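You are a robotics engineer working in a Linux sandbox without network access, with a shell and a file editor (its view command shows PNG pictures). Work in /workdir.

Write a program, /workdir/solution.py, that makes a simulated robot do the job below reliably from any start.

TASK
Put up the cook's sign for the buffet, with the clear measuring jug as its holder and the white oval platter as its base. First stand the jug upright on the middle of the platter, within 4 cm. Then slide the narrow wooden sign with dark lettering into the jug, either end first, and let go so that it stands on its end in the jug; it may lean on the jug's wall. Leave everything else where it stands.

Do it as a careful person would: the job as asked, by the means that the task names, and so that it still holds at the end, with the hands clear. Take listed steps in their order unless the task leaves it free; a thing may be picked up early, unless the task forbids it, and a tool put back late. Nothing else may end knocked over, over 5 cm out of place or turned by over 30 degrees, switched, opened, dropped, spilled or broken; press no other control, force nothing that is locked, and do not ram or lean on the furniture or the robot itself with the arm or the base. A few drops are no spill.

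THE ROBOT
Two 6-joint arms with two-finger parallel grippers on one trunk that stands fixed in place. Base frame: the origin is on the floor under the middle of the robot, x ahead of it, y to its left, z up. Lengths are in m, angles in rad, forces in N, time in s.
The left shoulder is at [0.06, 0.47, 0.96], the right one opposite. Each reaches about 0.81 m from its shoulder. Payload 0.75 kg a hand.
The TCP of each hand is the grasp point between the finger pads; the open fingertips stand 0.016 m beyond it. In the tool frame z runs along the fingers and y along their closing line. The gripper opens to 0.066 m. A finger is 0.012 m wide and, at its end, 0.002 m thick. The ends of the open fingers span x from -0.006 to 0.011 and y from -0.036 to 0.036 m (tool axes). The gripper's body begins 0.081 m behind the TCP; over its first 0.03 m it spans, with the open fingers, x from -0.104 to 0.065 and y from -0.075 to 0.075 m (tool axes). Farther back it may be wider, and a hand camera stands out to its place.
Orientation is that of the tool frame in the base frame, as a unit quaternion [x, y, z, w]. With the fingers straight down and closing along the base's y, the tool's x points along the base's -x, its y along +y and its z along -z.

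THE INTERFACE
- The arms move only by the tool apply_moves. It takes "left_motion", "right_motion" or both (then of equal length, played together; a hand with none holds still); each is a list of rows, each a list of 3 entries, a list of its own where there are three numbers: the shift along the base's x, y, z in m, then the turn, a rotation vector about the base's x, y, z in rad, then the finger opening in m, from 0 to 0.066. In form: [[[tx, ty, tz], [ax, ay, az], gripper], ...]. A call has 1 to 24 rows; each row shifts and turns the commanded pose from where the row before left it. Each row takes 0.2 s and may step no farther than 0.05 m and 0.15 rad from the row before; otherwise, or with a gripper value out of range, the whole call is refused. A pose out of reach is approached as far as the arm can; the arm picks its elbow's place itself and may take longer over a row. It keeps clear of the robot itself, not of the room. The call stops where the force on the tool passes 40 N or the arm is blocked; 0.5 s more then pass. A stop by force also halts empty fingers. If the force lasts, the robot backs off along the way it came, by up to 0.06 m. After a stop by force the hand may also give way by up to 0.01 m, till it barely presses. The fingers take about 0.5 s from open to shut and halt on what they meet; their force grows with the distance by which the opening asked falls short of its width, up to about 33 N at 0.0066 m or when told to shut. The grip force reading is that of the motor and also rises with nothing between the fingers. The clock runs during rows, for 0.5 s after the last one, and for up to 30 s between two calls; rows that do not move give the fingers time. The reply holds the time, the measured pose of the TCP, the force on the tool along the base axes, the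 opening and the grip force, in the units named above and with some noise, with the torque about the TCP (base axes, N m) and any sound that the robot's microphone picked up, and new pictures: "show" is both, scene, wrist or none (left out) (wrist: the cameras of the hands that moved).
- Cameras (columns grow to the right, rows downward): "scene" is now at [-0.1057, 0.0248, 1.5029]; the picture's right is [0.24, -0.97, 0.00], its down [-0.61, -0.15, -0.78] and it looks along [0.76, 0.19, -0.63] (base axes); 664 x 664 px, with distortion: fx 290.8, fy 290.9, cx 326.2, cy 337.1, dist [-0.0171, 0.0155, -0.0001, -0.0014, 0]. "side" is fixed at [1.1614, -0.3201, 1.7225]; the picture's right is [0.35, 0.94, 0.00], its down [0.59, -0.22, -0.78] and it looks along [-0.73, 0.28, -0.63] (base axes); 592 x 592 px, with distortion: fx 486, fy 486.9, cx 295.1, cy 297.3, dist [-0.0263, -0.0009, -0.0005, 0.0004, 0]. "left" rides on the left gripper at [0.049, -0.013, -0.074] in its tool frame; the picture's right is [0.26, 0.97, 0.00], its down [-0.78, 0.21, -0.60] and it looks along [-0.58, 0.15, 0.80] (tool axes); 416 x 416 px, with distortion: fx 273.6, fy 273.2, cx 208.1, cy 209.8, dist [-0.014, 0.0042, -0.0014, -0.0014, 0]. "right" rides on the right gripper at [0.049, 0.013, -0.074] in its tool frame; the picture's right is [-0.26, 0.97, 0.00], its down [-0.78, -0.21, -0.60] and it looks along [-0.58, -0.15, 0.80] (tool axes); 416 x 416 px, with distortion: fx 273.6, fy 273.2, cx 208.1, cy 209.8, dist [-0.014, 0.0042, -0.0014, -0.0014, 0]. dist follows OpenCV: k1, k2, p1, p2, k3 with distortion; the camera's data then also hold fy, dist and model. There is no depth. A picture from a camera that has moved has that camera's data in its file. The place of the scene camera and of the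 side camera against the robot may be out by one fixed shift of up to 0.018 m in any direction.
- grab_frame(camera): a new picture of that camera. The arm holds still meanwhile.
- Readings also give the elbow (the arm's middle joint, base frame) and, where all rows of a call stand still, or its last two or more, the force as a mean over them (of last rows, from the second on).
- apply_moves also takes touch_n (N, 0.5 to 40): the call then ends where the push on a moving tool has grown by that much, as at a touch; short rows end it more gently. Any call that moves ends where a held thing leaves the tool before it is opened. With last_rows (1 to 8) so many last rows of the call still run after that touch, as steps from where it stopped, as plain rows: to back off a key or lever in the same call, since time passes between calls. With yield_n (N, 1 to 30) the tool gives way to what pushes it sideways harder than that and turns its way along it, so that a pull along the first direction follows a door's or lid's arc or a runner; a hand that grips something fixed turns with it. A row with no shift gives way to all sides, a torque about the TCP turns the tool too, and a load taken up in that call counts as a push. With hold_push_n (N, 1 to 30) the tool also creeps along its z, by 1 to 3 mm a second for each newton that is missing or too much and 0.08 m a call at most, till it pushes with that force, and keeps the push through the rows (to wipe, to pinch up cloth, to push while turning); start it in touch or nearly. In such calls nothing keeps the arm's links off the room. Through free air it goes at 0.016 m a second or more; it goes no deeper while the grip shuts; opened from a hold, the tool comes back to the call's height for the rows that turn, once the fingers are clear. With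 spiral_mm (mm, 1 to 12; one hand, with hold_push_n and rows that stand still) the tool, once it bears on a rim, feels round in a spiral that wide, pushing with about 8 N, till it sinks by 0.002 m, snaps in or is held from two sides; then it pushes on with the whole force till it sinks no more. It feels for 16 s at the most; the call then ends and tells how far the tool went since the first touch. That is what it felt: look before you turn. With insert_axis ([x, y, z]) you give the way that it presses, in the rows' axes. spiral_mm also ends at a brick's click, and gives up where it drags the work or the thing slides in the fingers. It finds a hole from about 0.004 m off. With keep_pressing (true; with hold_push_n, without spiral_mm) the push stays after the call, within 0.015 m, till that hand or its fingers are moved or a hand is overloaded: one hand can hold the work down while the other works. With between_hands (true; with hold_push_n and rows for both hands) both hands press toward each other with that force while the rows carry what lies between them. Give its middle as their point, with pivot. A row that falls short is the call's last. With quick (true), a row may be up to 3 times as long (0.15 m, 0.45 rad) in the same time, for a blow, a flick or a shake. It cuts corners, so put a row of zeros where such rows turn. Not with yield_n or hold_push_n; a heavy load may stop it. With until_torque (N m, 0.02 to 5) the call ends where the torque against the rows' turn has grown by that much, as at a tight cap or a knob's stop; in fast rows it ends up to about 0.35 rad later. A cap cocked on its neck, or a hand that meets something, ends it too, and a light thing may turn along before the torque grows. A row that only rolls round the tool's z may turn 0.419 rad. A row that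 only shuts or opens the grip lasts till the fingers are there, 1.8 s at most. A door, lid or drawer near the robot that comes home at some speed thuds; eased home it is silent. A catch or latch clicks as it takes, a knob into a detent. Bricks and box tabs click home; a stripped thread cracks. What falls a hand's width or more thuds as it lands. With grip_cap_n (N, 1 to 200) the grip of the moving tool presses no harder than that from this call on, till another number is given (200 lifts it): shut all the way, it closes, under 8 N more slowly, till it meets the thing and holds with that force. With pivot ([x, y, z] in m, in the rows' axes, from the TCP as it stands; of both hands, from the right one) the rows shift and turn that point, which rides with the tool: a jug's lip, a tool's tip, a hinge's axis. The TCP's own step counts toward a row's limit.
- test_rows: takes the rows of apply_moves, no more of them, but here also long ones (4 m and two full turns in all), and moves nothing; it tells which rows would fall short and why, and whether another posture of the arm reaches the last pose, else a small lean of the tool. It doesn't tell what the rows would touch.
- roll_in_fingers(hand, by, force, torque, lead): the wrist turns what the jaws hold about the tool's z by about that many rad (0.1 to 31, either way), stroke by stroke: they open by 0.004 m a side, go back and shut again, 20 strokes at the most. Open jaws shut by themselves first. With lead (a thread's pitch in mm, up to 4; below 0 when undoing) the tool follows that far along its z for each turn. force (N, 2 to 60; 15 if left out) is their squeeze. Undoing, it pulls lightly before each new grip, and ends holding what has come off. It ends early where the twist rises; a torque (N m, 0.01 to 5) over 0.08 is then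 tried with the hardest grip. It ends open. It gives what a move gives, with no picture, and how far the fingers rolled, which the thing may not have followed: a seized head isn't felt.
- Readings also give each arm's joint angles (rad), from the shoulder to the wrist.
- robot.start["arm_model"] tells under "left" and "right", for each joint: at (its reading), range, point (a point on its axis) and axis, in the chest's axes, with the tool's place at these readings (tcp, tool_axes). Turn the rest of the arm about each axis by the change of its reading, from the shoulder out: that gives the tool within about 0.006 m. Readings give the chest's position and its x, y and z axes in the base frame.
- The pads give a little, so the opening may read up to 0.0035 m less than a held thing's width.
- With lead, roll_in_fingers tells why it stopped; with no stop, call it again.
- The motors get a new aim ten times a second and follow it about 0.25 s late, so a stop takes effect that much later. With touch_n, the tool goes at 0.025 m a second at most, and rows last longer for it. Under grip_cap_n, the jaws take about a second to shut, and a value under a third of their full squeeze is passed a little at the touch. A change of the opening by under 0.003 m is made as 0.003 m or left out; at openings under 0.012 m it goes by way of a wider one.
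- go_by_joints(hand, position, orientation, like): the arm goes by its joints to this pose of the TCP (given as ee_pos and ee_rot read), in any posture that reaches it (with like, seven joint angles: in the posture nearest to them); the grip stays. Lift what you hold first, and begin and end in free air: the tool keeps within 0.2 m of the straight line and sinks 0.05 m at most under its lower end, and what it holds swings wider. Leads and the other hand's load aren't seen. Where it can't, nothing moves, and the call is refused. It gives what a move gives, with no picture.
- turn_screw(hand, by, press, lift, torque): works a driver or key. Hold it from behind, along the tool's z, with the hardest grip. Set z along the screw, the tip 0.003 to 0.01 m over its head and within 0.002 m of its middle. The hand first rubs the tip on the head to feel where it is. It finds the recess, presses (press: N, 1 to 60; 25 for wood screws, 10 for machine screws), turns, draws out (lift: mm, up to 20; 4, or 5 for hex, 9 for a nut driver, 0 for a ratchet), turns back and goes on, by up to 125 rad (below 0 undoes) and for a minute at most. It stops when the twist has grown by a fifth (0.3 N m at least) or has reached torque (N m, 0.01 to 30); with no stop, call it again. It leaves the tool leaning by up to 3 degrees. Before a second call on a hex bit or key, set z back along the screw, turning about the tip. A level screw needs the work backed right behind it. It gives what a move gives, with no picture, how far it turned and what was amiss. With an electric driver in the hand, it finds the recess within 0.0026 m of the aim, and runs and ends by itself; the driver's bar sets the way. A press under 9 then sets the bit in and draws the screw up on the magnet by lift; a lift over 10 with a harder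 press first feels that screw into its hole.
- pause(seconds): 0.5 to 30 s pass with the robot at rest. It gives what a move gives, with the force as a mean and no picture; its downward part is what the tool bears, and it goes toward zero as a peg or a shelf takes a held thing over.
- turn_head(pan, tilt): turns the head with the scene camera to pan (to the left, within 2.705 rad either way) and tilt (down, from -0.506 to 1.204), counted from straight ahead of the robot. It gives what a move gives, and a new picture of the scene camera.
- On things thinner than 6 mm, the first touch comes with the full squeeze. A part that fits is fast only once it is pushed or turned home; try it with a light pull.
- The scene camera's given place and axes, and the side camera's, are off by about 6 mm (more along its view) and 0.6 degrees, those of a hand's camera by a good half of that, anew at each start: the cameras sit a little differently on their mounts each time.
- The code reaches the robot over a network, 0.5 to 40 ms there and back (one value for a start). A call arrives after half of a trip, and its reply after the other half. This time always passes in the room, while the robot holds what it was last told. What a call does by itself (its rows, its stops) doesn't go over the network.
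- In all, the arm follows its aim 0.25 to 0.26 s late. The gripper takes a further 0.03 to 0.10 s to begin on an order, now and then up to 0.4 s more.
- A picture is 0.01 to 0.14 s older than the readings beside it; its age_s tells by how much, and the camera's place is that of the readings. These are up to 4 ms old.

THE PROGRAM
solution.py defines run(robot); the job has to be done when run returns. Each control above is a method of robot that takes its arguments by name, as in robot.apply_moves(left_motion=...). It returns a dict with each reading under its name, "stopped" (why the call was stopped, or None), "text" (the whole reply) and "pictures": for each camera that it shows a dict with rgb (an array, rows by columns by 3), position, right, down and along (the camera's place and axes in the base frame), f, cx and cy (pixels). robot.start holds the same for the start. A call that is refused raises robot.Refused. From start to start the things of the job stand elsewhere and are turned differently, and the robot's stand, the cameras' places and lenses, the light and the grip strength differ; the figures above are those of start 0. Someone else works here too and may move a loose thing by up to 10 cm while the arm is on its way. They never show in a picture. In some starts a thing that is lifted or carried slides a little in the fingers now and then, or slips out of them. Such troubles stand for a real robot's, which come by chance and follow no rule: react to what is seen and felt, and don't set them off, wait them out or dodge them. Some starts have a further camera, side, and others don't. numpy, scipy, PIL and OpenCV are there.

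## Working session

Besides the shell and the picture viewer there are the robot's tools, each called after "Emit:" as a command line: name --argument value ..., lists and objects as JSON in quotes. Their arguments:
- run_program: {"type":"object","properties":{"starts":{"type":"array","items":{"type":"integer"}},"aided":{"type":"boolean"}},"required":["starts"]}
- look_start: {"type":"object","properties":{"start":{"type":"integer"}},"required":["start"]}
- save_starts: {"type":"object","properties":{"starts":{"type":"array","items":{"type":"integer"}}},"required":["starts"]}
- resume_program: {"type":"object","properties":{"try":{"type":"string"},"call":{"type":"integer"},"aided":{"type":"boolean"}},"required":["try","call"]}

Start 0 reads:
time: 0.0
left_ee_pos: [0.3002, 0.4699, 1.158]
left_ee_rot: [0.002, 1.0, 0.0, -0.004]
left_contact_force: [-0.4, -0.3, -0.6]
left_ft_torque: [0.04, -0.06, 0.0]
left_opening: 0.0659
left_grasp_force: 0.0
left_joint angles: [0.0, -0.335, 0.0, 1.585, 0.0, 1.901, -0.003]
left_elbow: [0.017, 0.4701, 1.2629]
right_ee_pos: [0.3004, -0.4702, 1.1586]
right_ee_rot: [-0.001, 1.0, -0.001, -0.003]
right_contact_force: [0.0, 0.5, 0.1]
right_ft_torque: [0.02, 0.0, -0.04]
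right_opening: 0.0659
right_grasp_force: 0.1
right_joint angles: [0.0, -0.337, 0.0, 1.583, -0.002, 1.901, -0.003]
right_elbow: [0.0171, -0.47, 1.263]
chest position: [-0.0001, -0.0, 0.9602]
chest axes: [[1.0, 0.0, 0.0], [0.0, 1.0, 0.0], [0.0, 0.0, 1.0]]
head pan, tilt: [0.241, 0.679]
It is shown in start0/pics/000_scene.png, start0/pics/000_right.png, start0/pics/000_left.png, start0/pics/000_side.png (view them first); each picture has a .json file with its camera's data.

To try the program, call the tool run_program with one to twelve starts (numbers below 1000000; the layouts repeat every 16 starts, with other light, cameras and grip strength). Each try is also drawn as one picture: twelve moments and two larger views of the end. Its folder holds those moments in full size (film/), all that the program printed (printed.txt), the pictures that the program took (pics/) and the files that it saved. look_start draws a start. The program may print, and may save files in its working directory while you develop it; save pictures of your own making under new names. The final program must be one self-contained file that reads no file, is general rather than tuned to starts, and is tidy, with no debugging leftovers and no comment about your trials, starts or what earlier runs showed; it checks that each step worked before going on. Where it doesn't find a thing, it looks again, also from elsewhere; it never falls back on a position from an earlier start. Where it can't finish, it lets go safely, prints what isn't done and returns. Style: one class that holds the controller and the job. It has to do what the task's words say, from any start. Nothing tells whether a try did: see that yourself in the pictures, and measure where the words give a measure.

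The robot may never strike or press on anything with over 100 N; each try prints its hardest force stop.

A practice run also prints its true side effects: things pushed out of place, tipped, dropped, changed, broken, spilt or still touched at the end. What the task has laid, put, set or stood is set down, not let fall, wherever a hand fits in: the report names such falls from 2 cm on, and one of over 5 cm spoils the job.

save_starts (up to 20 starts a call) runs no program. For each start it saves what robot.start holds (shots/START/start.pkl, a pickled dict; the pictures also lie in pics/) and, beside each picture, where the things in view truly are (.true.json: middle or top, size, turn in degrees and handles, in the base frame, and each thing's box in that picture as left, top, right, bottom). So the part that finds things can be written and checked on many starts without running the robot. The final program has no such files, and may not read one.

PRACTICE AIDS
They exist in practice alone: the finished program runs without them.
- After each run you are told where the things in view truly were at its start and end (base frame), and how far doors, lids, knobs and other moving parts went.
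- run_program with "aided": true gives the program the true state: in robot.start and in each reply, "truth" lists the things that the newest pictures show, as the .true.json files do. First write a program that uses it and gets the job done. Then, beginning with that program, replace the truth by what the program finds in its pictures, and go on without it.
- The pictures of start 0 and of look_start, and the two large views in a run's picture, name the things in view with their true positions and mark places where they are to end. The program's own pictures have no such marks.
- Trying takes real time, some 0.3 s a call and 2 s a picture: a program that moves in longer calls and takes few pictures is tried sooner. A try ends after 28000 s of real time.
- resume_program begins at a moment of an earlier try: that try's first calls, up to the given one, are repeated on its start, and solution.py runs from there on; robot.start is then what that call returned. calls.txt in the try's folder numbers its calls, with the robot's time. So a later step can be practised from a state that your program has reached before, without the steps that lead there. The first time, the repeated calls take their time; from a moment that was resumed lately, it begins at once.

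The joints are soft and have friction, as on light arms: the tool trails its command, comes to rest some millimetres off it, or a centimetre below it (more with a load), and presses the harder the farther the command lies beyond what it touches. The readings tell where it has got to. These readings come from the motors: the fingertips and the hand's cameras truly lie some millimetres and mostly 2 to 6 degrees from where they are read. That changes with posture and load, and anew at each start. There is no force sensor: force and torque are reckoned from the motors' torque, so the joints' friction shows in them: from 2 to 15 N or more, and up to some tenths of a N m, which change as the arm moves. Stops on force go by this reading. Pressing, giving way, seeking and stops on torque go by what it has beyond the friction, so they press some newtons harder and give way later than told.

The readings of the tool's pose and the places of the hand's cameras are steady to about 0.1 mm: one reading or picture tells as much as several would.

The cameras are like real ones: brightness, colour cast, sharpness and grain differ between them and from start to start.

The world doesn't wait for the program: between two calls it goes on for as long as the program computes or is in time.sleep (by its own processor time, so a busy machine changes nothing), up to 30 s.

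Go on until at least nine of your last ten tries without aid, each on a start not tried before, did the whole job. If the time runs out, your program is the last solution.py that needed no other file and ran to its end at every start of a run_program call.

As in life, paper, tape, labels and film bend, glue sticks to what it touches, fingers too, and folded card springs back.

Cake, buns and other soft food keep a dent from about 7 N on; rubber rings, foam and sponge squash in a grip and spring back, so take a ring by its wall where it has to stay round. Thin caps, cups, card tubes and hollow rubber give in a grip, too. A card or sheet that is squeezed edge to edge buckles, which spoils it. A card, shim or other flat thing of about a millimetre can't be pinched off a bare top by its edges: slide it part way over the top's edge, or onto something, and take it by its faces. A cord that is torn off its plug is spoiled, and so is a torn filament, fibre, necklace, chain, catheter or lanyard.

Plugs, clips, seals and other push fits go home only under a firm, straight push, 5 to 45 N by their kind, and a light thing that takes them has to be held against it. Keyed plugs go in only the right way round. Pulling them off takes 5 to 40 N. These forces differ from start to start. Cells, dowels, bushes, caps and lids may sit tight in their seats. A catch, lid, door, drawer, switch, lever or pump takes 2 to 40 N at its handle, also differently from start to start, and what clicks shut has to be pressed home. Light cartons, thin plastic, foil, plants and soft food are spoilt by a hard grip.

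```bash
cd /workdir; ls -laR . | head -60; cat start0/pics/*.json; nproc; free -g; python3 -c "import cv2, scipy, numpy; print(cv2.__version__, scipy.__version__, numpy.__version__)"; pip list 2>/dev/null
```

```text
.:
total 16
drwxr-xr-x  4 agent agent 4096 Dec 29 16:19 .
drwxr-xr-x 22 root  root  4096 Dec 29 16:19 ..
drwxr-xr-x  2 agent agent 4096 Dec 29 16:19 pics
drwxr-xr-x  3 agent agent 4096 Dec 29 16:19 start0

./pics:
total 8
drwxr-xr-x 2 agent agent 4096 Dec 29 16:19 .
drwxr-xr-x 4 agent agent 4096 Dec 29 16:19 ..

./start0:
total 12
drwxr-xr-x 3 agent agent 4096 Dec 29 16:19 .
drwxr-xr-x 4 agent agent 4096 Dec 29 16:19 ..
drwxr-xr-x 2 agent agent 4096 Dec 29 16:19 pics

./start0/pics:
total 1700
drwxr-xr-x 2 agent agent   4096 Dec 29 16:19 .
drwxr-xr-x 3 agent agent   4096 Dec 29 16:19 ..
-rw-r--r-- 1 agent agent    276 Jan  1  1970 000_left.json
-rw-r--r-- 1 agent agent 268059 Jan  1  1970 000_left.png
-rw-r--r-- 1 agent agent    279 Jan  1  1970 000_right.json
-rw-r--r-- 1 agent agent 240528 Jan  1  1970 000_right.png
-rw-r--r-- 1 agent agent    279 Jan  1  1970 000_scene.json
-rw-r--r-- 1 agent agent 699846 Jan  1  1970 000_scene.png
-rw-r--r-- 1 agent agent    276 Jan  1  1970 000_side.json
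-rw-r--r-- 1 agent agent 501914 Jan  1  1970 000_side.png
{"position": [0.2519, 0.4586, 1.2337], "right": [-0.2523, 0.9676, 0.002], "down": [0.7809, 0.2024, 0.5909], "along": [0.5714, 0.1506, -0.8068], "f": 273.6, "cx": 208.1, "cy": 209.8, "fy": 273.2, "dist": [-0.014, 0.0042, -0.0014, -0.0014, 0], "model": "radial", "age_s": 0.029}{"position": [0.2525, -0.4582, 1.2326], "right": [0.2552, 0.9669, -0.0026], "down": [0.779, -0.2041, 0.5929], "along": [0.5727, -0.1532, -0.8053], "f": 273.6, "cx": 208.1, "cy": 209.8, "fy": 273.2, "dist": [-0.014, 0.0042, -0.0014, -0.0014, 0], "model": "radial", "age_s": 0.031}{"position": [-0.1057, 0.0248, 1.5029], "right": [0.2383, -0.9712, 0.0], "down": [-0.6104, -0.1498, -0.7778], "along": [0.7554, 0.1853, -0.6285], "f": 290.8, "cx": 326.2, "cy": 337.1, "fy": 290.9, "dist": [-0.0171, 0.0155, -0.0001, -0.0014, 0], "model": "radial", "age_s": 0.028}{"position": [1.1614, -0.3201, 1.7225], "right": [0.3547, 0.935, 0.0], "down": [0.587, -0.2227, -0.7784], "along": [-0.7278, 0.2761, -0.6278], "f": 486.0, "cx": 295.1, "cy": 297.3, "fy": 486.9, "dist": [-0.0263, -0.0009, -0.0005, 0.0004, 0], "model": "radial", "age_s": 0.109}2
               total        used        free      shared  buff/cache   available
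Mem:               3           0           3           0           0           3
Swap:              0           0           0
4.12.0 1.16.1 2.3.5
```

View /workdir/start0/pics/000_scene.png

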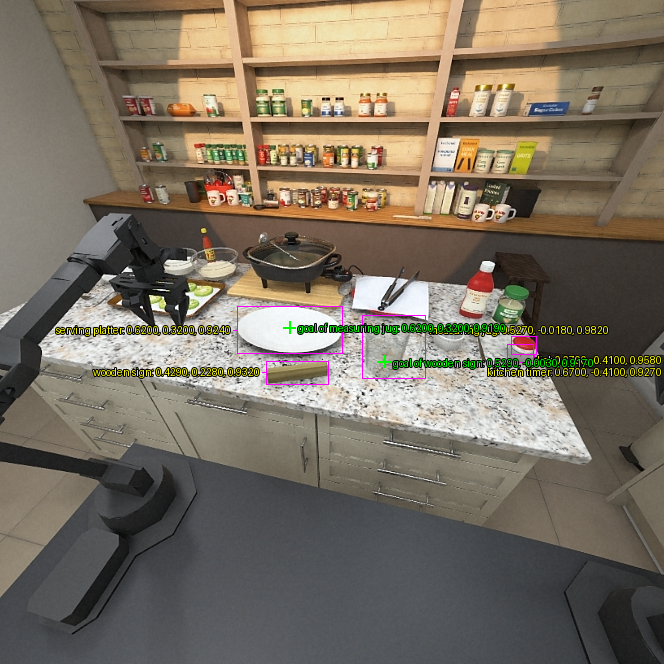

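View /workdir/start0/pics/000_side.png

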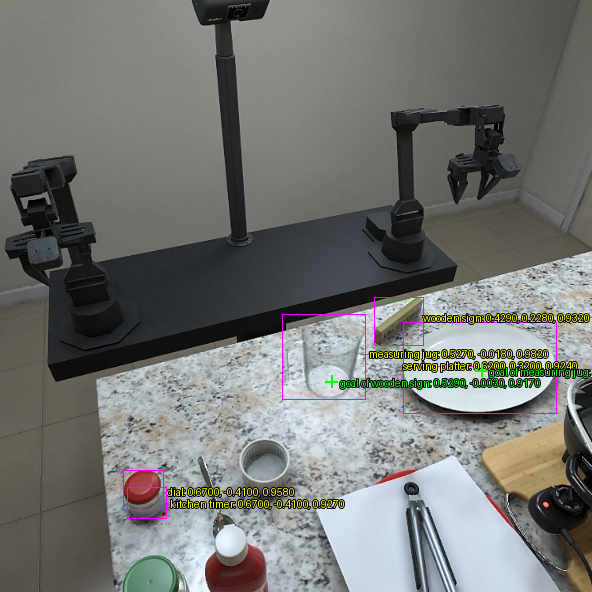

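View /workdir/start0/pics/000_left.png

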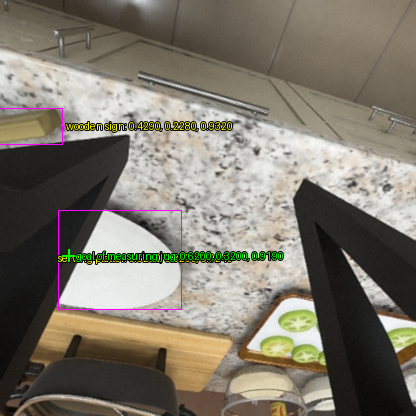

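View /workdir/start0/pics/000_right.png

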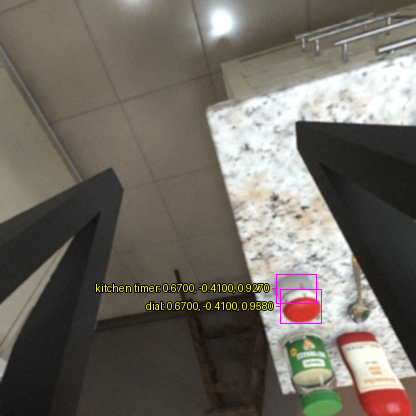

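Emit:
save_starts --starts '[0,1,2,3,4,5,6,7,8,9,10,11,12,13,14,15]'

```text
shots/0: start.pkl, pics/000_scene.true.json, pics/000_right.true.json, pics/000_left.true.json, pics/000_side.true.json
shots/1: start.pkl, pics/000_scene.true.json, pics/000_right.true.json, pics/000_left.true.json, pics/000_side.true.json
shots/2: start.pkl, pics/000_scene.true.json, pics/000_right.true.json, pics/000_left.true.json, pics/000_side.true.json
shots/3: start.pkl, pics/000_scene.true.json, pics/000_right.true.json, pics/000_left.true.json, pics/000_side.true.json
shots/4: start.pkl, pics/000_scene.true.json, pics/000_right.true.json, pics/000_left.true.json, pics/000_side.true.json
shots/5: start.pkl, pics/000_scene.true.json, pics/000_right.true.json, pics/000_left.true.json, pics/000_side.true.json
shots/6: start.pkl, pics/000_scene.true.json, pics/000_right.true.json, pics/000_left.true.json, pics/000_side.true.json
shots/7: start.pkl, pics/000_scene.true.json, pics/000_right.true.json, pics/000_left.true.json, pics/000_side.true.json
shots/8: start.pkl, pics/000_scene.true.json, pics/000_right.true.json, pics/000_left.true.json, pics/000_side.true.json
shots/9: start.pkl, pics/000_scene.true.json, pics/000_right.true.json, pics/000_left.true.json, pics/000_side.true.json
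shots/10: start.pkl, pics/000_scene.true.json, pics/000_right.true.json, pics/000_left.true.json, pics/000_side.true.json
shots/11: start.pkl, pics/000_scene.true.json, pics/000_right.true.json, pics/000_left.true.json, pics/000_side.true.json
shots/12: start.pkl, pics/000_scene.true.json, pics/000_right.true.json, pics/000_left.true.json, pics/000_side.true.json
shots/13: start.pkl, pics/000_scene.true.json, pics/000_right.true.json, pics/000_left.true.json, pics/000_side.true.json
shots/14: start.pkl, pics/000_scene.true.json, pics/000_right.true.json, pics/000_left.true.json, pics/000_side.true.json
shots/15: start.pkl, pics/000_scene.true.json, pics/000_right.true.json, pics/000_left.true.json, pics/000_side.true.json
```

```bash
cd /workdir; ls -R shots/0; cat shots/0/pics/000_scene.true.json; echo; python3 -c "
import pickle, numpy as np
s=pickle.load(open('shots/0/start.pkl','rb'))
for k,v in s.items():
    if k=='pictures':
        for c,p in v.items(): print(c,{a:(b if a!='rgb' else b.shape) for a,b in p.items()})
    else: print(k,':',v)
"
```

```text
shots/0:
pics
start.pkl

shots/0/pics:
000_left.json
000_left.png
000_left.true.json
000_right.json
000_right.png
000_right.true.json
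000_scene.json
000_scene.png
000_scene.true.json
000_side.json
000_side.png
000_side.true.json
{"time_s": 0.0, "things": [{"name": "measuring jug", "centre": [0.527, -0.018, 0.982], "size": [0.173, 0.12, 0.145], "yaw": -97.0, "tilt": 0, "foot_top_z": [0.91, 1.055], "handles": [[0.517, -0.097, 0.99]], "box": [362, 315, 425, 378]}, {"name": "serving platter", "centre": [0.62, 0.32, 0.924], "size": [0.36, 0.246, 0.028], "yaw": -90.0, "tilt": 0, "foot_top_z": [0.91, 0.938], "box": [237, 306, 342, 353]}, {"name": "wooden sign", "centre": [0.429, 0.228, 0.932], "size": [0.17, 0.02, 0.045], "yaw": 113.0, "tilt": 0, "foot_top_z": [0.91, 0.955], "box": [266, 361, 328, 384]}, {"name": "dial", "centre": [0.67, -0.41, 0.958], "moves": "turns", "axis": [0.0, 0.0, -1.0], "pivot": [0.67, -0.41, 0.949], "now": 0.0, "shut_open": [0.0, 355.0], "box": [511, 336, 536, 354]}, {"name": "kitchen timer", "centre": [0.67, -0.41, 0.927], "size": [0.062, 0.062, 0.034], "yaw": -105.0, "tilt": 0, "foot_top_z": [0.91, 0.944], "box": [507, 344, 533, 362]}]}
stopped : None
text : time: 0.0
left_ee_pos: [0.3002, 0.4699, 1.158]
left_ee_rot: [0.002, 1.0, 0.0, -0.004]
left_contact_force: [-0.4, -0.3, -0.6]
left_ft_torque: [0.04, -0.06, 0.0]
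left_opening: 0.0659
left_grasp_force: 0.0
left_joint angles: [0.0, -0.335, 0.0, 1.585, 0.0, 1.901, -0.003]
left_elbow: [0.017, 0.4701, 1.2629]
right_ee_pos: [0.3004, -0.4702, 1.1586]
right_ee_rot: [-0.001, 1.0, -0.001, -0.003]
right_contact_force: [0.0, 0.5, 0.1]
right_ft_torque: [0.02, 0.0, -0.04]
right_opening: 0.0659
right_grasp_force: 0.1
right_joint angles: [0.0, -0.337, 0.0, 1.583, -0.002, 1.901, -0.003]
right_elbow: [0.0171, -0.47, 1.263]
chest position: [-0.0001, -0.0, 0.9602]
chest axes: [[1.0, 0.0, 0.0], [0.0, 1.0, 0.0], [0.0, 0.0, 1.0]]
head pan, tilt: [0.241, 0.679]
time : 0.0
left_ee_pos : [0.3002, 0.4699, 1.158]
left_ee_rot : [0.002, 1.0, 0.0, -0.004]
left_contact_force : [-0.4, -0.3, -0.6]
left_ft_torque : [0.04, -0.06, 0.0]
left_opening : 0.0659
left_grasp_force : 0.0
left_joint angles : [0.0, -0.335, 0.0, 1.585, 0.0, 1.901, -0.003]
left_elbow : [0.017, 0.4701, 1.2629]
right_ee_pos : [0.3004, -0.4702, 1.1586]
right_ee_rot : [-0.001, 1.0, -0.001, -0.003]
right_contact_force : [0.0, 0.5, 0.1]
right_ft_torque : [0.02, 0.0, -0.04]
right_opening : 0.0659
right_grasp_force : 0.1
right_joint angles : [0.0, -0.337, 0.0, 1.583, -0.002, 1.901, -0.003]
right_elbow : [0.0171, -0.47, 1.263]
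chest position : [-0.0001, -0.0, 0.9602]
chest axes : [[1.0, 0.0, 0.0], [0.0, 1.0, 0.0], [0.0, 0.0, 1.0]]
head pan, tilt : [0.241, 0.679]
scene {'position': array([-0.1057,  0.0248,  1.5029]), 'right': array([ 0.2383, -0.9712,  0.    ]), 'down': array([-0.6104, -0.1498, -0.7778]), 'along': array([ 0.7554,  0.1853, -0.6285]), 'f': 290.8, 'cx': 326.2, 'cy': 337.1, 'fy': 290.9, 'dist': array([-0.0171,  0.0155, -0.0001, -0.0014,  0.    ]), 'model': 'radial', 'age_s': 0.028, 'rgb': (664, 664, 3)}
right {'position': array([ 0.2525, -0.4582,  1.2326]), 'right': array([ 0.2552,  0.9669, -0.0026]), 'down': array([ 0.779 , -0.2041,  0.5929]), 'along': array([ 0.5727, -0.1532, -0.8053]), 'f': 273.6, 'cx': 208.1, 'cy': 209.8, 'fy': 273.2, 'dist': array([-0.014 ,  0.0042, -0.0014, -0.0014,  0.    ]), 'model': 'radial', 'age_s': 0.031, 'rgb': (416, 416, 3)}
left {'position': array([0.2519, 0.4586, 1.2337]), 'right': array([-0.2523,  0.9676,  0.002 ]), 'down': array([0.7809, 0.2024, 0.5909]), 'along': array([ 0.5714,  0.1506, -0.8068]), 'f': 273.6, 'cx': 208.1, 'cy': 209.8, 'fy': 273.2, 'dist': array([-0.014 ,  0.0042, -0.0014, -0.0014,  0.    ]), 'model': 'radial', 'age_s': 0.029, 'rgb': (416, 416, 3)}
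side {'position': array([ 1.1614, -0.3201,  1.7225]), 'right': array([0.3547, 0.935 , 0.    ]), 'down': array([ 0.587 , -0.2227, -0.7784]), 'along': array([-0.7278,  0.2761, -0.6278]), 'f': 486.0, 'cx': 295.1, 'cy': 297.3, 'fy': 486.9, 'dist': array([-0.0263, -0.0009, -0.0005,  0.0004,  0.    ]), 'model': 'radial', 'age_s': 0.109, 'rgb': (592, 592, 3)}
arm_model : {'left': {'at': [0.00035, -0.3358, 0.0, 1.58476, -0.00052, 1.90101, -0.00349], 'range': [[-3.05433, 3.05433], [-1.81514, 1.22173], [0.0, 0.0], [0.03491, 3.10669], [-3.05433, 3.05433], [-1.8326, 2.19911], [-3.05433, 3.05433]], 'point': [[0.06, 0.47, -0.048], [0.06, 0.47, 0.0], [0.06, 0.47, 0.0], [0.0174, 0.47, 0.3029], [0.2071, 0.4699, 0.3661], [0.302, 0.4699, 0.3977], [0.3011, 0.47, 0.293]], 'axis': [[0.0, 0.0, -1.0], [0.0004, 1.0, 0.0], [0.0, 0.0, 0.0], [0.0004, 1.0, 0.0], [-0.9487, 0.0003, -0.3162], [0.0002, 1.0, 0.0004], [0.0086, -0.0004, 1.0]], 'slides': [False, False, False, False, False, False, False], 'tcp': [0.3004, 0.47, 0.198], 'tool_axes': [[-1.0, 0.0029, 0.0078], [0.0029, 1.0, 0.0004], [-0.0078, 0.0004, -1.0]]}, 'right': {'at': [-0.00052, -0.33632, 0.0, 1.58284, -0.00087, 1.90154, -0.00314], 'range': [[-3.05433, 3.05433], [-1.81514, 1.22173], [0.0, 0.0], [0.03491, 3.10669], [-3.05433, 3.05433], [-1.8326, 2.19911], [-3.05433, 3.05433]], 'point': [[0.06, -0.47, -0.0481], [0.06, -0.47, 0.0], [0.06, -0.47, 0.0], [0.0172, -0.47, 0.3028], [0.2068, -0.4701, 0.3666], [0.3016, -0.4701, 0.3984], [0.3009, -0.4702, 0.2937]], 'axis': [[0.0, 0.0, 1.0], [0.0005, 1.0, 0.0], [0.0, 0.0, 0.0], [0.0005, 1.0, 0.0], [0.9479, -0.0005, 0.3187], [0.0008, 1.0, -0.0009], [-0.0063, -0.0009, -1.0]], 'slides': [False, False, False, False, False, False, False], 'tcp': [0.3004, -0.4703, 0.1987], 'tool_axes': [[-1.0, -0.0016, 0.0055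], [-0.0016, 1.0, -0.0009], [-0.0055, -0.0009, -1.0]]}}
```

```bash
cd /workdir; python3 -c "
import pickle, json, numpy as np
for i in range(16):
    s=pickle.load(open(f'shots/{i}/start.pkl','rb'))
    t=json.load(open(f'shots/{i}/pics/000_scene.true.json'))
    print(i, list(s['pictures']), s['pictures']['scene']['position'], s['pictures']['scene']['f'], s['pictures']['scene']['rgb'].shape, s['left_ee_pos'], s['right_ee_pos'], s.get('head pan, tilt'))
    for o in (t if isinstance(t,list) else t.get('things',t)):
        print('    ',o if isinstance(t,list) else (o,t[o]))
"
```

```text
0 ['scene', 'right', 'left', 'side'] [-0.1057  0.0248  1.5029] 290.8 (664, 664, 3) [0.3002, 0.4699, 1.158] [0.3004, -0.4702, 1.1586] [0.241, 0.679]Traceback (most recent call last):
  File "<string>", line 8, in <module>
    print('    ',o if isinstance(t,list) else (o,t[o]))
                                                 ~^^^
TypeError: unhashable type: 'dict'
```

```bash
cd /workdir; python3 -c "
import pickle, json, numpy as np
for i in range(16):
    s=pickle.load(open(f'shots/{i}/start.pkl','rb'))
    t=json.load(open(f'shots/{i}/pics/000_scene.true.json'))
    print(i, list(s['pictures']), s['pictures']['scene']['position'], s['pictures']['scene']['f'], s['pictures']['scene']['rgb'].shape, s['left_ee_pos'], s['right_ee_pos'], s.get('head pan, tilt'), s['pictures']['side']['position'], s['chest position'])
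    for o in t['things']:
        if o['name'] in('dial',): continue
        print('    ',o['name'],o['centre'],o.get('size'),o.get('yaw'),o.get('tilt'),o.get('foot_top_z'),o.get('handles'))
"
python3 -c "
import cv2, numpy as np
for k in range(4):
    ims=[cv2.imread(f'/workdir/shots/{i}/pics/000_scene.png') for i in range(4*k,4*k+4)]
    ims=[cv2.resize(im,(664,664)) for im in ims]
    cv2.imwrite(f'/tmp/sc{k}.png',np.vstack([np.hstack(ims[:2]),np.hstack(ims[2:])]))
"
```

```text
0 ['scene', 'right', 'left', 'side'] [-0.1057  0.0248  1.5029] 290.8 (664, 664, 3) [0.3002, 0.4699, 1.158] [0.3004, -0.4702, 1.1586] [0.241, 0.679] [ 1.1614 -0.3201  1.7225] [-0.0001, -0.0, 0.9602]
     measuring jug [0.527, -0.018, 0.982] [0.173, 0.12, 0.145] -97.0 0 [0.91, 1.055] [[0.517, -0.097, 0.99]]
     serving platter [0.62, 0.32, 0.924] [0.36, 0.246, 0.028] -90.0 0 [0.91, 0.938] None
     wooden sign [0.429, 0.228, 0.932] [0.17, 0.02, 0.045] 113.0 0 [0.91, 0.955] None
     kitchen timer [0.67, -0.41, 0.927] [0.062, 0.062, 0.034] -105.0 0 [0.91, 0.944] None
1 ['scene', 'right', 'left', 'side'] [-0.1183  0.0358  1.4883] 280.9 (664, 664, 3) [0.3007, 0.47, 1.1585] [0.3007, -0.4702, 1.1585] [0.384, 0.826] [ 1.1983 -0.1221  1.7404] [-0.0001, -0.0, 0.9601]
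     measuring jug [0.429, 0.027, 0.982] [0.173, 0.12, 0.145] -16.0 0 [0.91, 1.055] [[0.506, 0.005, 0.99]]
     serving platter [0.62, 0.32, 0.924] [0.36, 0.246, 0.028] -90.0 0 [0.91, 0.938] None
     wooden sign [0.389, 0.325, 0.932] [0.17, 0.02, 0.045] 110.0 0 [0.91, 0.955] None
     kitchen timer [0.67, -0.41, 0.927] [0.062, 0.062, 0.034] -105.0 0 [0.91, 0.944] None
2 ['scene', 'right', 'left', 'side'] [-0.1027  0.0182  1.5062] 344.4 (664, 664, 3) [0.3007, 0.4697, 1.1579] [0.3007, -0.47, 1.1586] [0.173, 0.648] [0.7543 0.5139 1.7695] [-0.0, -0.0, 0.96]
     measuring jug [0.535, -0.098, 0.982] [0.173, 0.12, 0.145] -111.0 0 [0.91, 1.055] [[0.507, -0.173, 0.99]]
     serving platter [0.52, 0.22, 0.924] [0.36, 0.246, 0.028] -90.0 0 [0.91, 0.938] None
     wooden sign [0.294, 0.249, 0.932] [0.17, 0.02, 0.045] -118.0 0 [0.91, 0.955] None
     kitchen timer [0.57, -0.51, 0.927] [0.062, 0.062, 0.034] -105.0 0 [0.91, 0.944] None
     sauce bowl [0.59, -0.3, 0.933] [0.09, 0.088, 0.046] -90.0 0 [0.91, 0.956] None
     sauce spoon [0.61, -0.4, 0.919] [0.189, 0.039, 0.018] 3.0 0 [0.91, 0.928] [[0.584, -0.401, 0.918]]
     green tomato slice [0.6, 0.659, 0.92] [0.076, 0.072, 0.01] 98.0 0 [0.915, 0.925] None
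     pan unit drawer [0.506, 0.37, 0.786] None None None None [[0.252, 0.37, 0.804]]
3 ['scene', 'right', 'left', 'side'] [-0.099   0.0084  1.512 ] 263.1 (664, 664, 3) [0.3001, 0.47, 1.1584] [0.3004, -0.4697, 1.1582] [0.077, 0.593] [0.288  0.7069 1.7476] [0.0, -0.0, 0.9599]
     measuring jug [0.47, -0.159, 0.982] [0.173, 0.12, 0.145] -131.0 0 [0.91, 1.055] [[0.418, -0.22, 0.99]]
     serving platter [0.68, 0.285, 0.924] [0.36, 0.246, 0.028] -86.0 0 [0.91, 0.938] None
     wooden sign [0.448, 0.137, 0.932] [0.17, 0.02, 0.045] 93.0 0 [0.91, 0.955] None
4 ['scene', 'right', 'left', 'side'] [-0.1014  0.0227  1.5111] 272.9 (664, 664, 3) [0.3003, 0.4698, 1.1585] [0.3008, -0.4698, 1.158] [0.211, 0.602] [1.1813 0.323  1.692 ] [-0.0002, -0.0001, 0.9601]
     measuring jug [0.55, -0.008, 0.982] [0.173, 0.12, 0.145] 66.0 0 [0.91, 1.055] [[0.583, 0.066, 0.99]]
     serving platter [0.551, 0.352, 0.924] [0.36, 0.246, 0.028] 100.0 0 [0.91, 0.938] None
     wooden sign [0.359, 0.186, 0.932] [0.17, 0.02, 0.045] 89.0 0 [0.91, 0.955] None
     kitchen timer [0.62, -0.46, 0.927] [0.062, 0.062, 0.034] -105.0 0 [0.91, 0.944] None
5 ['scene', 'right', 'left', 'side'] [-0.1126  0.0183  1.4893] 312.7 (664, 664, 3) [0.3003, 0.4701, 1.1576] [0.3003, -0.4704, 1.1585] [0.192, 0.815] [1.013  0.3298 1.8615] [0.0, -0.0, 0.9599]
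     measuring jug [0.406, -0.117, 0.982] [0.173, 0.12, 0.145] -117.0 0 [0.91, 1.055] [[0.369, -0.188, 0.99]]
     serving platter [0.578, 0.336, 0.924] [0.36, 0.246, 0.028] 97.0 0 [0.91, 0.938] None
     wooden sign [0.358, 0.196, 0.932] [0.17, 0.02, 0.045] -62.0 0 [0.91, 0.955] None
     kitchen timer [0.62, -0.46, 0.927] [0.062, 0.062, 0.034] -105.0 0 [0.91, 0.944] None
6 ['scene', 'right', 'left', 'side'] [-0.1108  0.023   1.4933] 332.3 (664, 664, 3) [0.3004, 0.4707, 1.158] [0.3002, -0.4702, 1.1586] [0.234, 0.775] [ 1.1119 -0.4133  1.6798] [-0.0001, 0.0, 0.9598]
     measuring jug [0.452, -0.03, 0.982] [0.173, 0.12, 0.145] 45.0 0 [0.91, 1.055] [[0.509, 0.028, 0.99]]
     serving platter [0.579, 0.335, 0.924] [0.36, 0.246, 0.028] 94.0 0 [0.91, 0.938] None
     wooden sign [0.377, 0.349, 0.932] [0.17, 0.02, 0.045] -117.0 0 [0.91, 0.955] None
     kitchen timer [0.67, -0.36, 0.927] [0.062, 0.062, 0.034] -105.0 0 [0.91, 0.944] None
7 ['scene', 'right', 'left', 'side'] [-0.0994  0.0184  1.5142] 288.4 (664, 664, 3) [0.3003, 0.4696, 1.1577] [0.3004, -0.4702, 1.1584] [0.169, 0.574] [ 0.6432 -0.7097  1.7487] [-0.0001, -0.0001, 0.9599]
     measuring jug [0.574, 0.002, 0.982] [0.173, 0.12, 0.145] 42.0 0 [0.91, 1.055] [[0.633, 0.056, 0.99]]
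     serving platter [0.604, 0.323, 0.924] [0.36, 0.246, 0.028] 81.0 0 [0.91, 0.938] None
     wooden sign [0.381, 0.374, 0.932] [0.17, 0.02, 0.045] 81.0 0 [0.91, 0.955] None
     kitchen timer [0.67, -0.41, 0.927] [0.062, 0.062, 0.034] -105.0 0 [0.91, 0.944] None
8 ['scene', 'right', 'left', 'side'] [-0.1033  0.0048  1.5021] 278.1 (664, 664, 3) [0.3004, 0.4706, 1.158] [0.3008, -0.4704, 1.1586] [0.045, 0.688] [ 1.0113 -0.0116  1.8842] [0.0001, -0.0001, 0.96]
     measuring jug [0.44, -0.118, 0.982] [0.173, 0.12, 0.145] 127.0 0 [0.91, 1.055] [[0.392, -0.054, 0.99]]
     serving platter [0.596, 0.267, 0.924] [0.36, 0.246, 0.028] 92.0 0 [0.91, 0.938] None
     wooden sign [0.388, 0.214, 0.932] [0.17, 0.02, 0.045] -56.0 0 [0.91, 0.955] None
     kitchen timer [0.67, -0.46, 0.927] [0.062, 0.062, 0.034] -105.0 0 [0.91, 0.944] None
9 ['scene', 'right', 'left', 'side'] [-0.1155  0.0201  1.4856] 324.2 (664, 664, 3) [0.3007, 0.4704, 1.1577] [0.3002, -0.4695, 1.1584] [0.216, 0.853] [-0.2575  0.3942  1.825 ] [-0.0001, -0.0002, 0.9601]
     measuring jug [0.423, -0.077, 0.982] [0.173, 0.12, 0.145] 123.0 0 [0.91, 1.055] [[0.379, -0.009, 0.99]]
     serving platter [0.546, 0.401, 0.924] [0.36, 0.246, 0.028] 95.0 0 [0.91, 0.938] None
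     wooden sign [0.36, 0.297, 0.932] [0.17, 0.02, 0.045] 101.0 0 [0.91, 0.955] None
     kitchen timer [0.62, -0.36, 0.927] [0.062, 0.062, 0.034] -105.0 0 [0.91, 0.944] None
10 ['scene', 'right', 'left', 'side'] [-0.1082 -0.0046  1.4933] 323.6 (664, 664, 3) [0.2999, 0.4697, 1.1579] [0.3002, -0.4701, 1.1587] [-0.045, 0.773] [0.8241 0.6747 1.681 ] [-0.0, 0.0001, 0.9599]
     measuring jug [0.422, -0.227, 0.982] [0.173, 0.12, 0.145] -121.0 0 [0.91, 1.055] [[0.381, -0.296, 0.99]]
     serving platter [0.639, 0.208, 0.924] [0.36, 0.246, 0.028] -91.0 0 [0.91, 0.938] None
     wooden sign [0.475, 0.119, 0.932] [0.17, 0.02, 0.045] 84.0 0 [0.91, 0.955] None
     kitchen timer [0.67, -0.51, 0.927] [0.062, 0.062, 0.034] -105.0 0 [0.91, 0.944] None
11 ['scene', 'right', 'left', 'side'] [-0.1145 -0.0091  1.4845] 258.3 (664, 664, 3) [0.3002, 0.47, 1.1582] [0.3006, -0.4703, 1.1579] [-0.098, 0.866] [ 0.9192 -0.3059  1.7684] [0.0002, 0.0, 0.96]
     measuring jug [0.488, -0.233, 0.982] [0.173, 0.12, 0.145] -117.0 0 [0.91, 1.055] [[0.453, -0.305, 0.99]]
     serving platter [0.513, 0.105, 0.924] [0.36, 0.246, 0.028] -80.0 0 [0.91, 0.938] None
     wooden sign [0.268, 0.156, 0.932] [0.17, 0.02, 0.045] -84.0 0 [0.91, 0.955] None
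     sauce bowl [0.59, -0.4, 0.933] [0.09, 0.088, 0.046] -90.0 0 [0.91, 0.956] None
     kitchen timer [0.57, -0.61, 0.927] [0.062, 0.062, 0.034] -105.0 0 [0.91, 0.944] None
     green tomato slice [0.6, 0.559, 0.92] [0.076, 0.072, 0.01] 98.0 0 [0.915, 0.925] None
     green tomato slice [0.593, 0.644, 0.92] [0.079, 0.077, 0.011] 145.0 0 [0.915, 0.926] None
     sauce spoon [0.61, -0.5, 0.919] [0.189, 0.039, 0.018] 3.0 0 [0.91, 0.928] [[0.584, -0.501, 0.918]]
     top linen unit drawer [0.505, -0.334, 0.78] None None None None [[0.252, -0.334, 0.799]]
12 ['scene', 'right', 'left', 'side'] [-0.1034  0.0069  1.5021] 301.6 (664, 664, 3) [0.3003, 0.4705, 1.1577] [0.3005, -0.4704, 1.158] [0.066, 0.688] [1.0602 0.3871 1.8813] [-0.0, -0.0, 0.96]
     measuring jug [0.471, -0.111, 0.982] [0.173, 0.12, 0.145] -140.0 0 [0.91, 1.055] [[0.41, -0.164, 0.99]]
     serving platter [0.64, 0.385, 0.924] [0.36, 0.246, 0.028] -90.0 0 [0.91, 0.938] None
     wooden sign [0.437, 0.362, 0.932] [0.17, 0.02, 0.045] 70.0 0 [0.91, 0.955] None
     kitchen timer [0.67, -0.41, 0.927] [0.062, 0.062, 0.034] -105.0 0 [0.91, 0.944] None
13 ['scene', 'right', 'left', 'side'] [-0.1199  0.0116  1.4784] 308.5 (664, 664, 3) [0.3005, 0.4702, 1.158] [0.3007, -0.4702, 1.1582] [0.133, 0.934] [ 0.4934 -0.736   1.6469] [-0.0001, -0.0, 0.96]
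     measuring jug [0.366, -0.126, 0.982] [0.173, 0.12, 0.145] 100.0 0 [0.91, 1.055] [[0.352, -0.046, 0.99]]
     serving platter [0.498, 0.233, 0.924] [0.36, 0.246, 0.028] -88.0 0 [0.91, 0.938] None
     wooden sign [0.306, 0.143, 0.932] [0.17, 0.02, 0.045] -103.0 0 [0.91, 0.955] None
     kitchen timer [0.57, -0.51, 0.927] [0.062, 0.062, 0.034] -105.0 0 [0.91, 0.944] None
     sauce bowl [0.59, -0.3, 0.933] [0.09, 0.088, 0.046] -90.0 0 [0.91, 0.956] None
     sauce spoon [0.61, -0.4, 0.919] [0.189, 0.039, 0.018] 3.0 0 [0.91, 0.928] [[0.584, -0.401, 0.918]]
     green tomato slice [0.6, 0.659, 0.92] [0.076, 0.072, 0.01] 98.0 0 [0.915, 0.925] None
     pan unit drawer [0.506, 0.37, 0.786] None None None None [[0.252, 0.37, 0.804]]
14 ['scene', 'right', 'left', 'side'] [-0.1037  0.0086  1.5016] 316.9 (664, 664, 3) [0.3, 0.4703, 1.1583] [0.3005, -0.4693, 1.1583] [0.084, 0.691] [ 0.207  -0.6246  1.783 ] [0.0001, 0.0001, 0.96]
     measuring jug [0.458, -0.131, 0.982] [0.173, 0.12, 0.145] -175.0 0 [0.91, 1.055] [[0.378, -0.138, 0.99]]
     serving platter [0.57, 0.17, 0.924] [0.36, 0.246, 0.028] -90.0 0 [0.91, 0.938] None
     wooden sign [0.373, 0.195, 0.932] [0.17, 0.02, 0.045] -104.0 0 [0.91, 0.955] None
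     kitchen timer [0.62, -0.56, 0.927] [0.062, 0.062, 0.034] -105.0 0 [0.91, 0.944] None
     sauce bowl [0.64, -0.35, 0.933] [0.09, 0.088, 0.046] -90.0 0 [0.91, 0.956] None
     green tomato slice [0.65, 0.609, 0.92] [0.076, 0.072, 0.01] 98.0 0 [0.915, 0.925] None
15 ['scene', 'right', 'left', 'side'] [-0.117   0.0051  1.4812] 263.3 (664, 664, 3) [0.3007, 0.4698, 1.158] [0.3007, -0.47, 1.1585] [0.056, 0.902] [ 0.941  -0.2649  1.8727] [0.0002, -0.0002, 0.9599]
     measuring jug [0.382, -0.151, 0.982] [0.173, 0.12, 0.145] 107.0 0 [0.91, 1.055] [[0.358, -0.074, 0.99]]
     serving platter [0.555, 0.303, 0.924] [0.36, 0.246, 0.028] -92.0 0 [0.91, 0.938] None
     wooden sign [0.312, 0.176, 0.932] [0.17, 0.02, 0.045] -70.0 0 [0.91, 0.955] None
     kitchen timer [0.57, -0.51, 0.927] [0.062, 0.062, 0.034] -105.0 0 [0.91, 0.944] None
     sauce bowl [0.59, -0.3, 0.933] [0.09, 0.088, 0.046] -90.0 0 [0.91, 0.956] None
     sauce spoon [0.61, -0.4, 0.919] [0.189, 0.039, 0.018] 3.0 0 [0.91, 0.928] [[0.584, -0.401, 0.918]]
     green tomato slice [0.6, 0.659, 0.92] [0.076, 0.072, 0.01] 98.0 0 [0.915, 0.925] None
     pan unit drawer [0.506, 0.37, 0.786] None None None None [[0.252, 0.37, 0.804]]
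```

View /tmp/sc0.png

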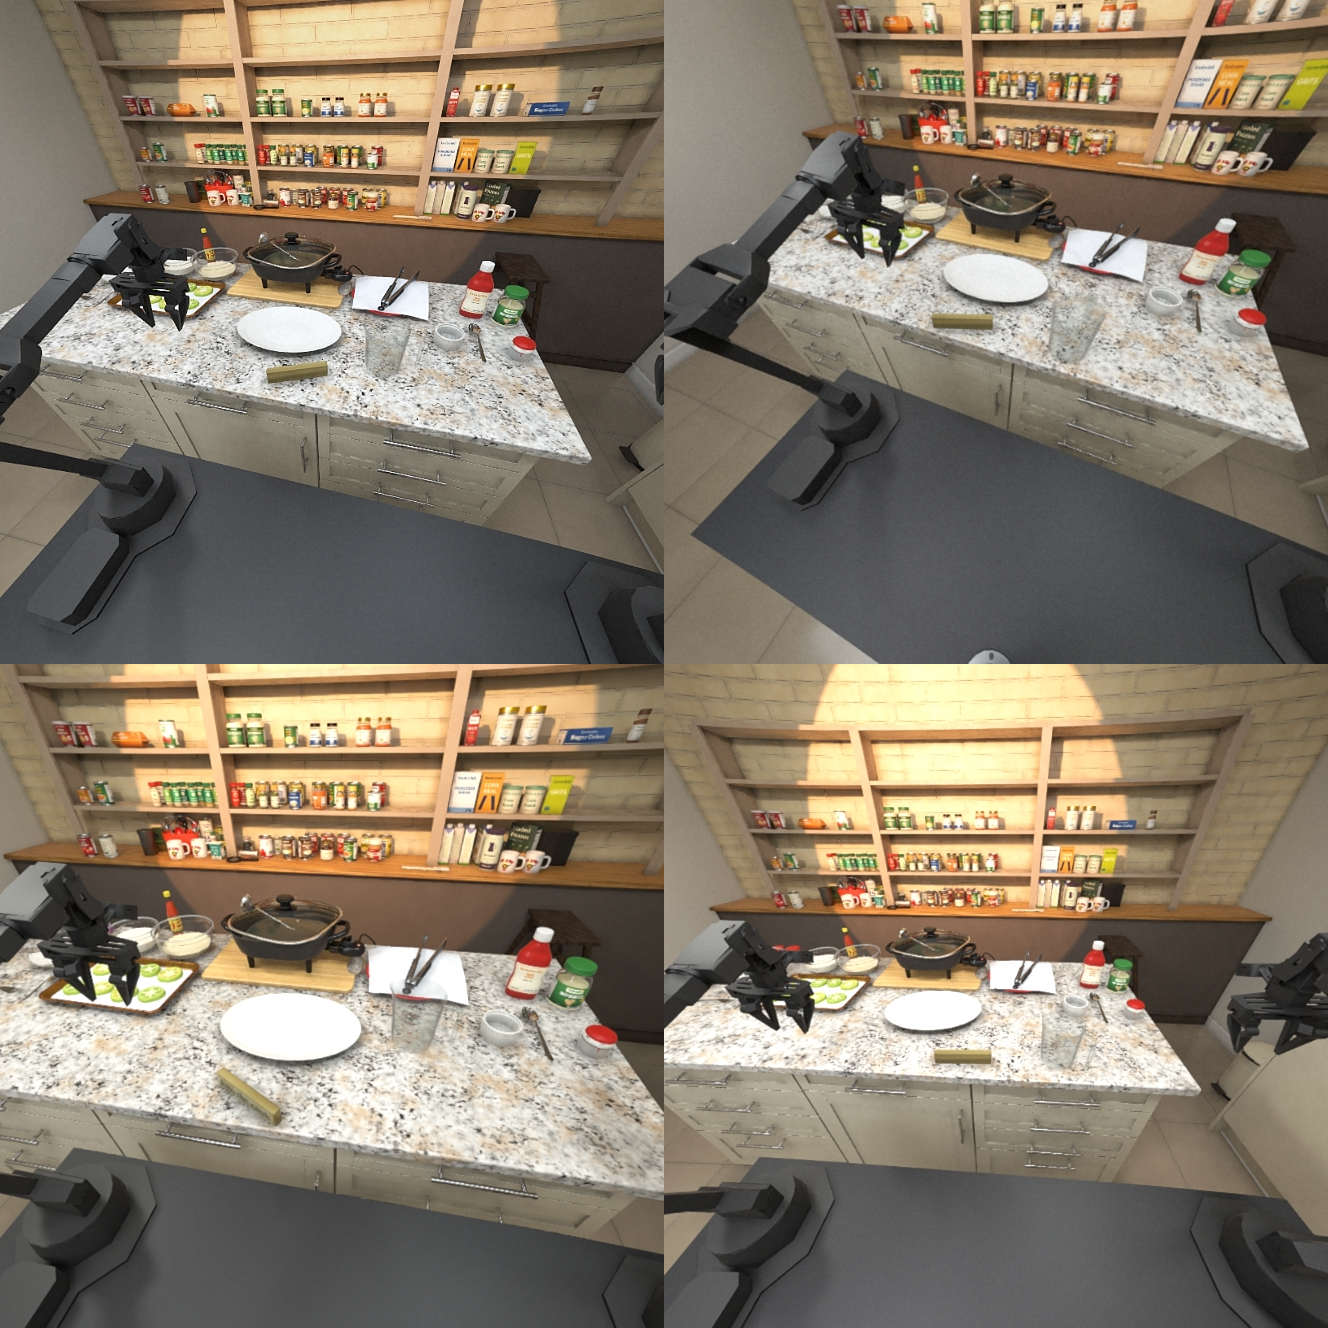

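```bash
cd /workdir; cat > /tmp/crop.py <<'E'
import cv2, json, numpy as np, sys
cam=sys.argv[1]; name=sys.argv[2]; out=sys.argv[3]
tiles=[]
for i in range(16):
    im=cv2.imread(f'/workdir/shots/{i}/pics/000_{cam}.png')
    t=json.load(open(f'/workdir/shots/{i}/pics/000_{cam}.true.json'))
    b=[o['box'] for o in t['things'] if o['name']==name]
    if not b: tiles.append(np.zeros((360,360,3),np.uint8)); continue
    b=b[0]; c=((b[0]+b[2])//2,(b[1]+b[3])//2); h=int(max(b[2]-b[0],b[3]-b[1])*0.65)
    p=cv2.getRectSubPix(im,(2*h,2*h),c)
    p=cv2.resize(p,(360,360),interpolation=cv2.INTER_CUBIC); cv2.putText(p,str(i),(5,20),0,0.7,(0,0,255),2)
    tiles.append(p)
cv2.imwrite(out,np.vstack([np.hstack(tiles[4*k:4*k+4]) for k in range(4)]))
E
python3 /tmp/crop.py scene "measuring jug" /tmp/a.png; python3 /tmp/crop.py side "measuring jug" /tmp/b.png;  python3 /tmp/crop.py side "wooden sign" /tmp/c.png
```

```text
(no output)
```

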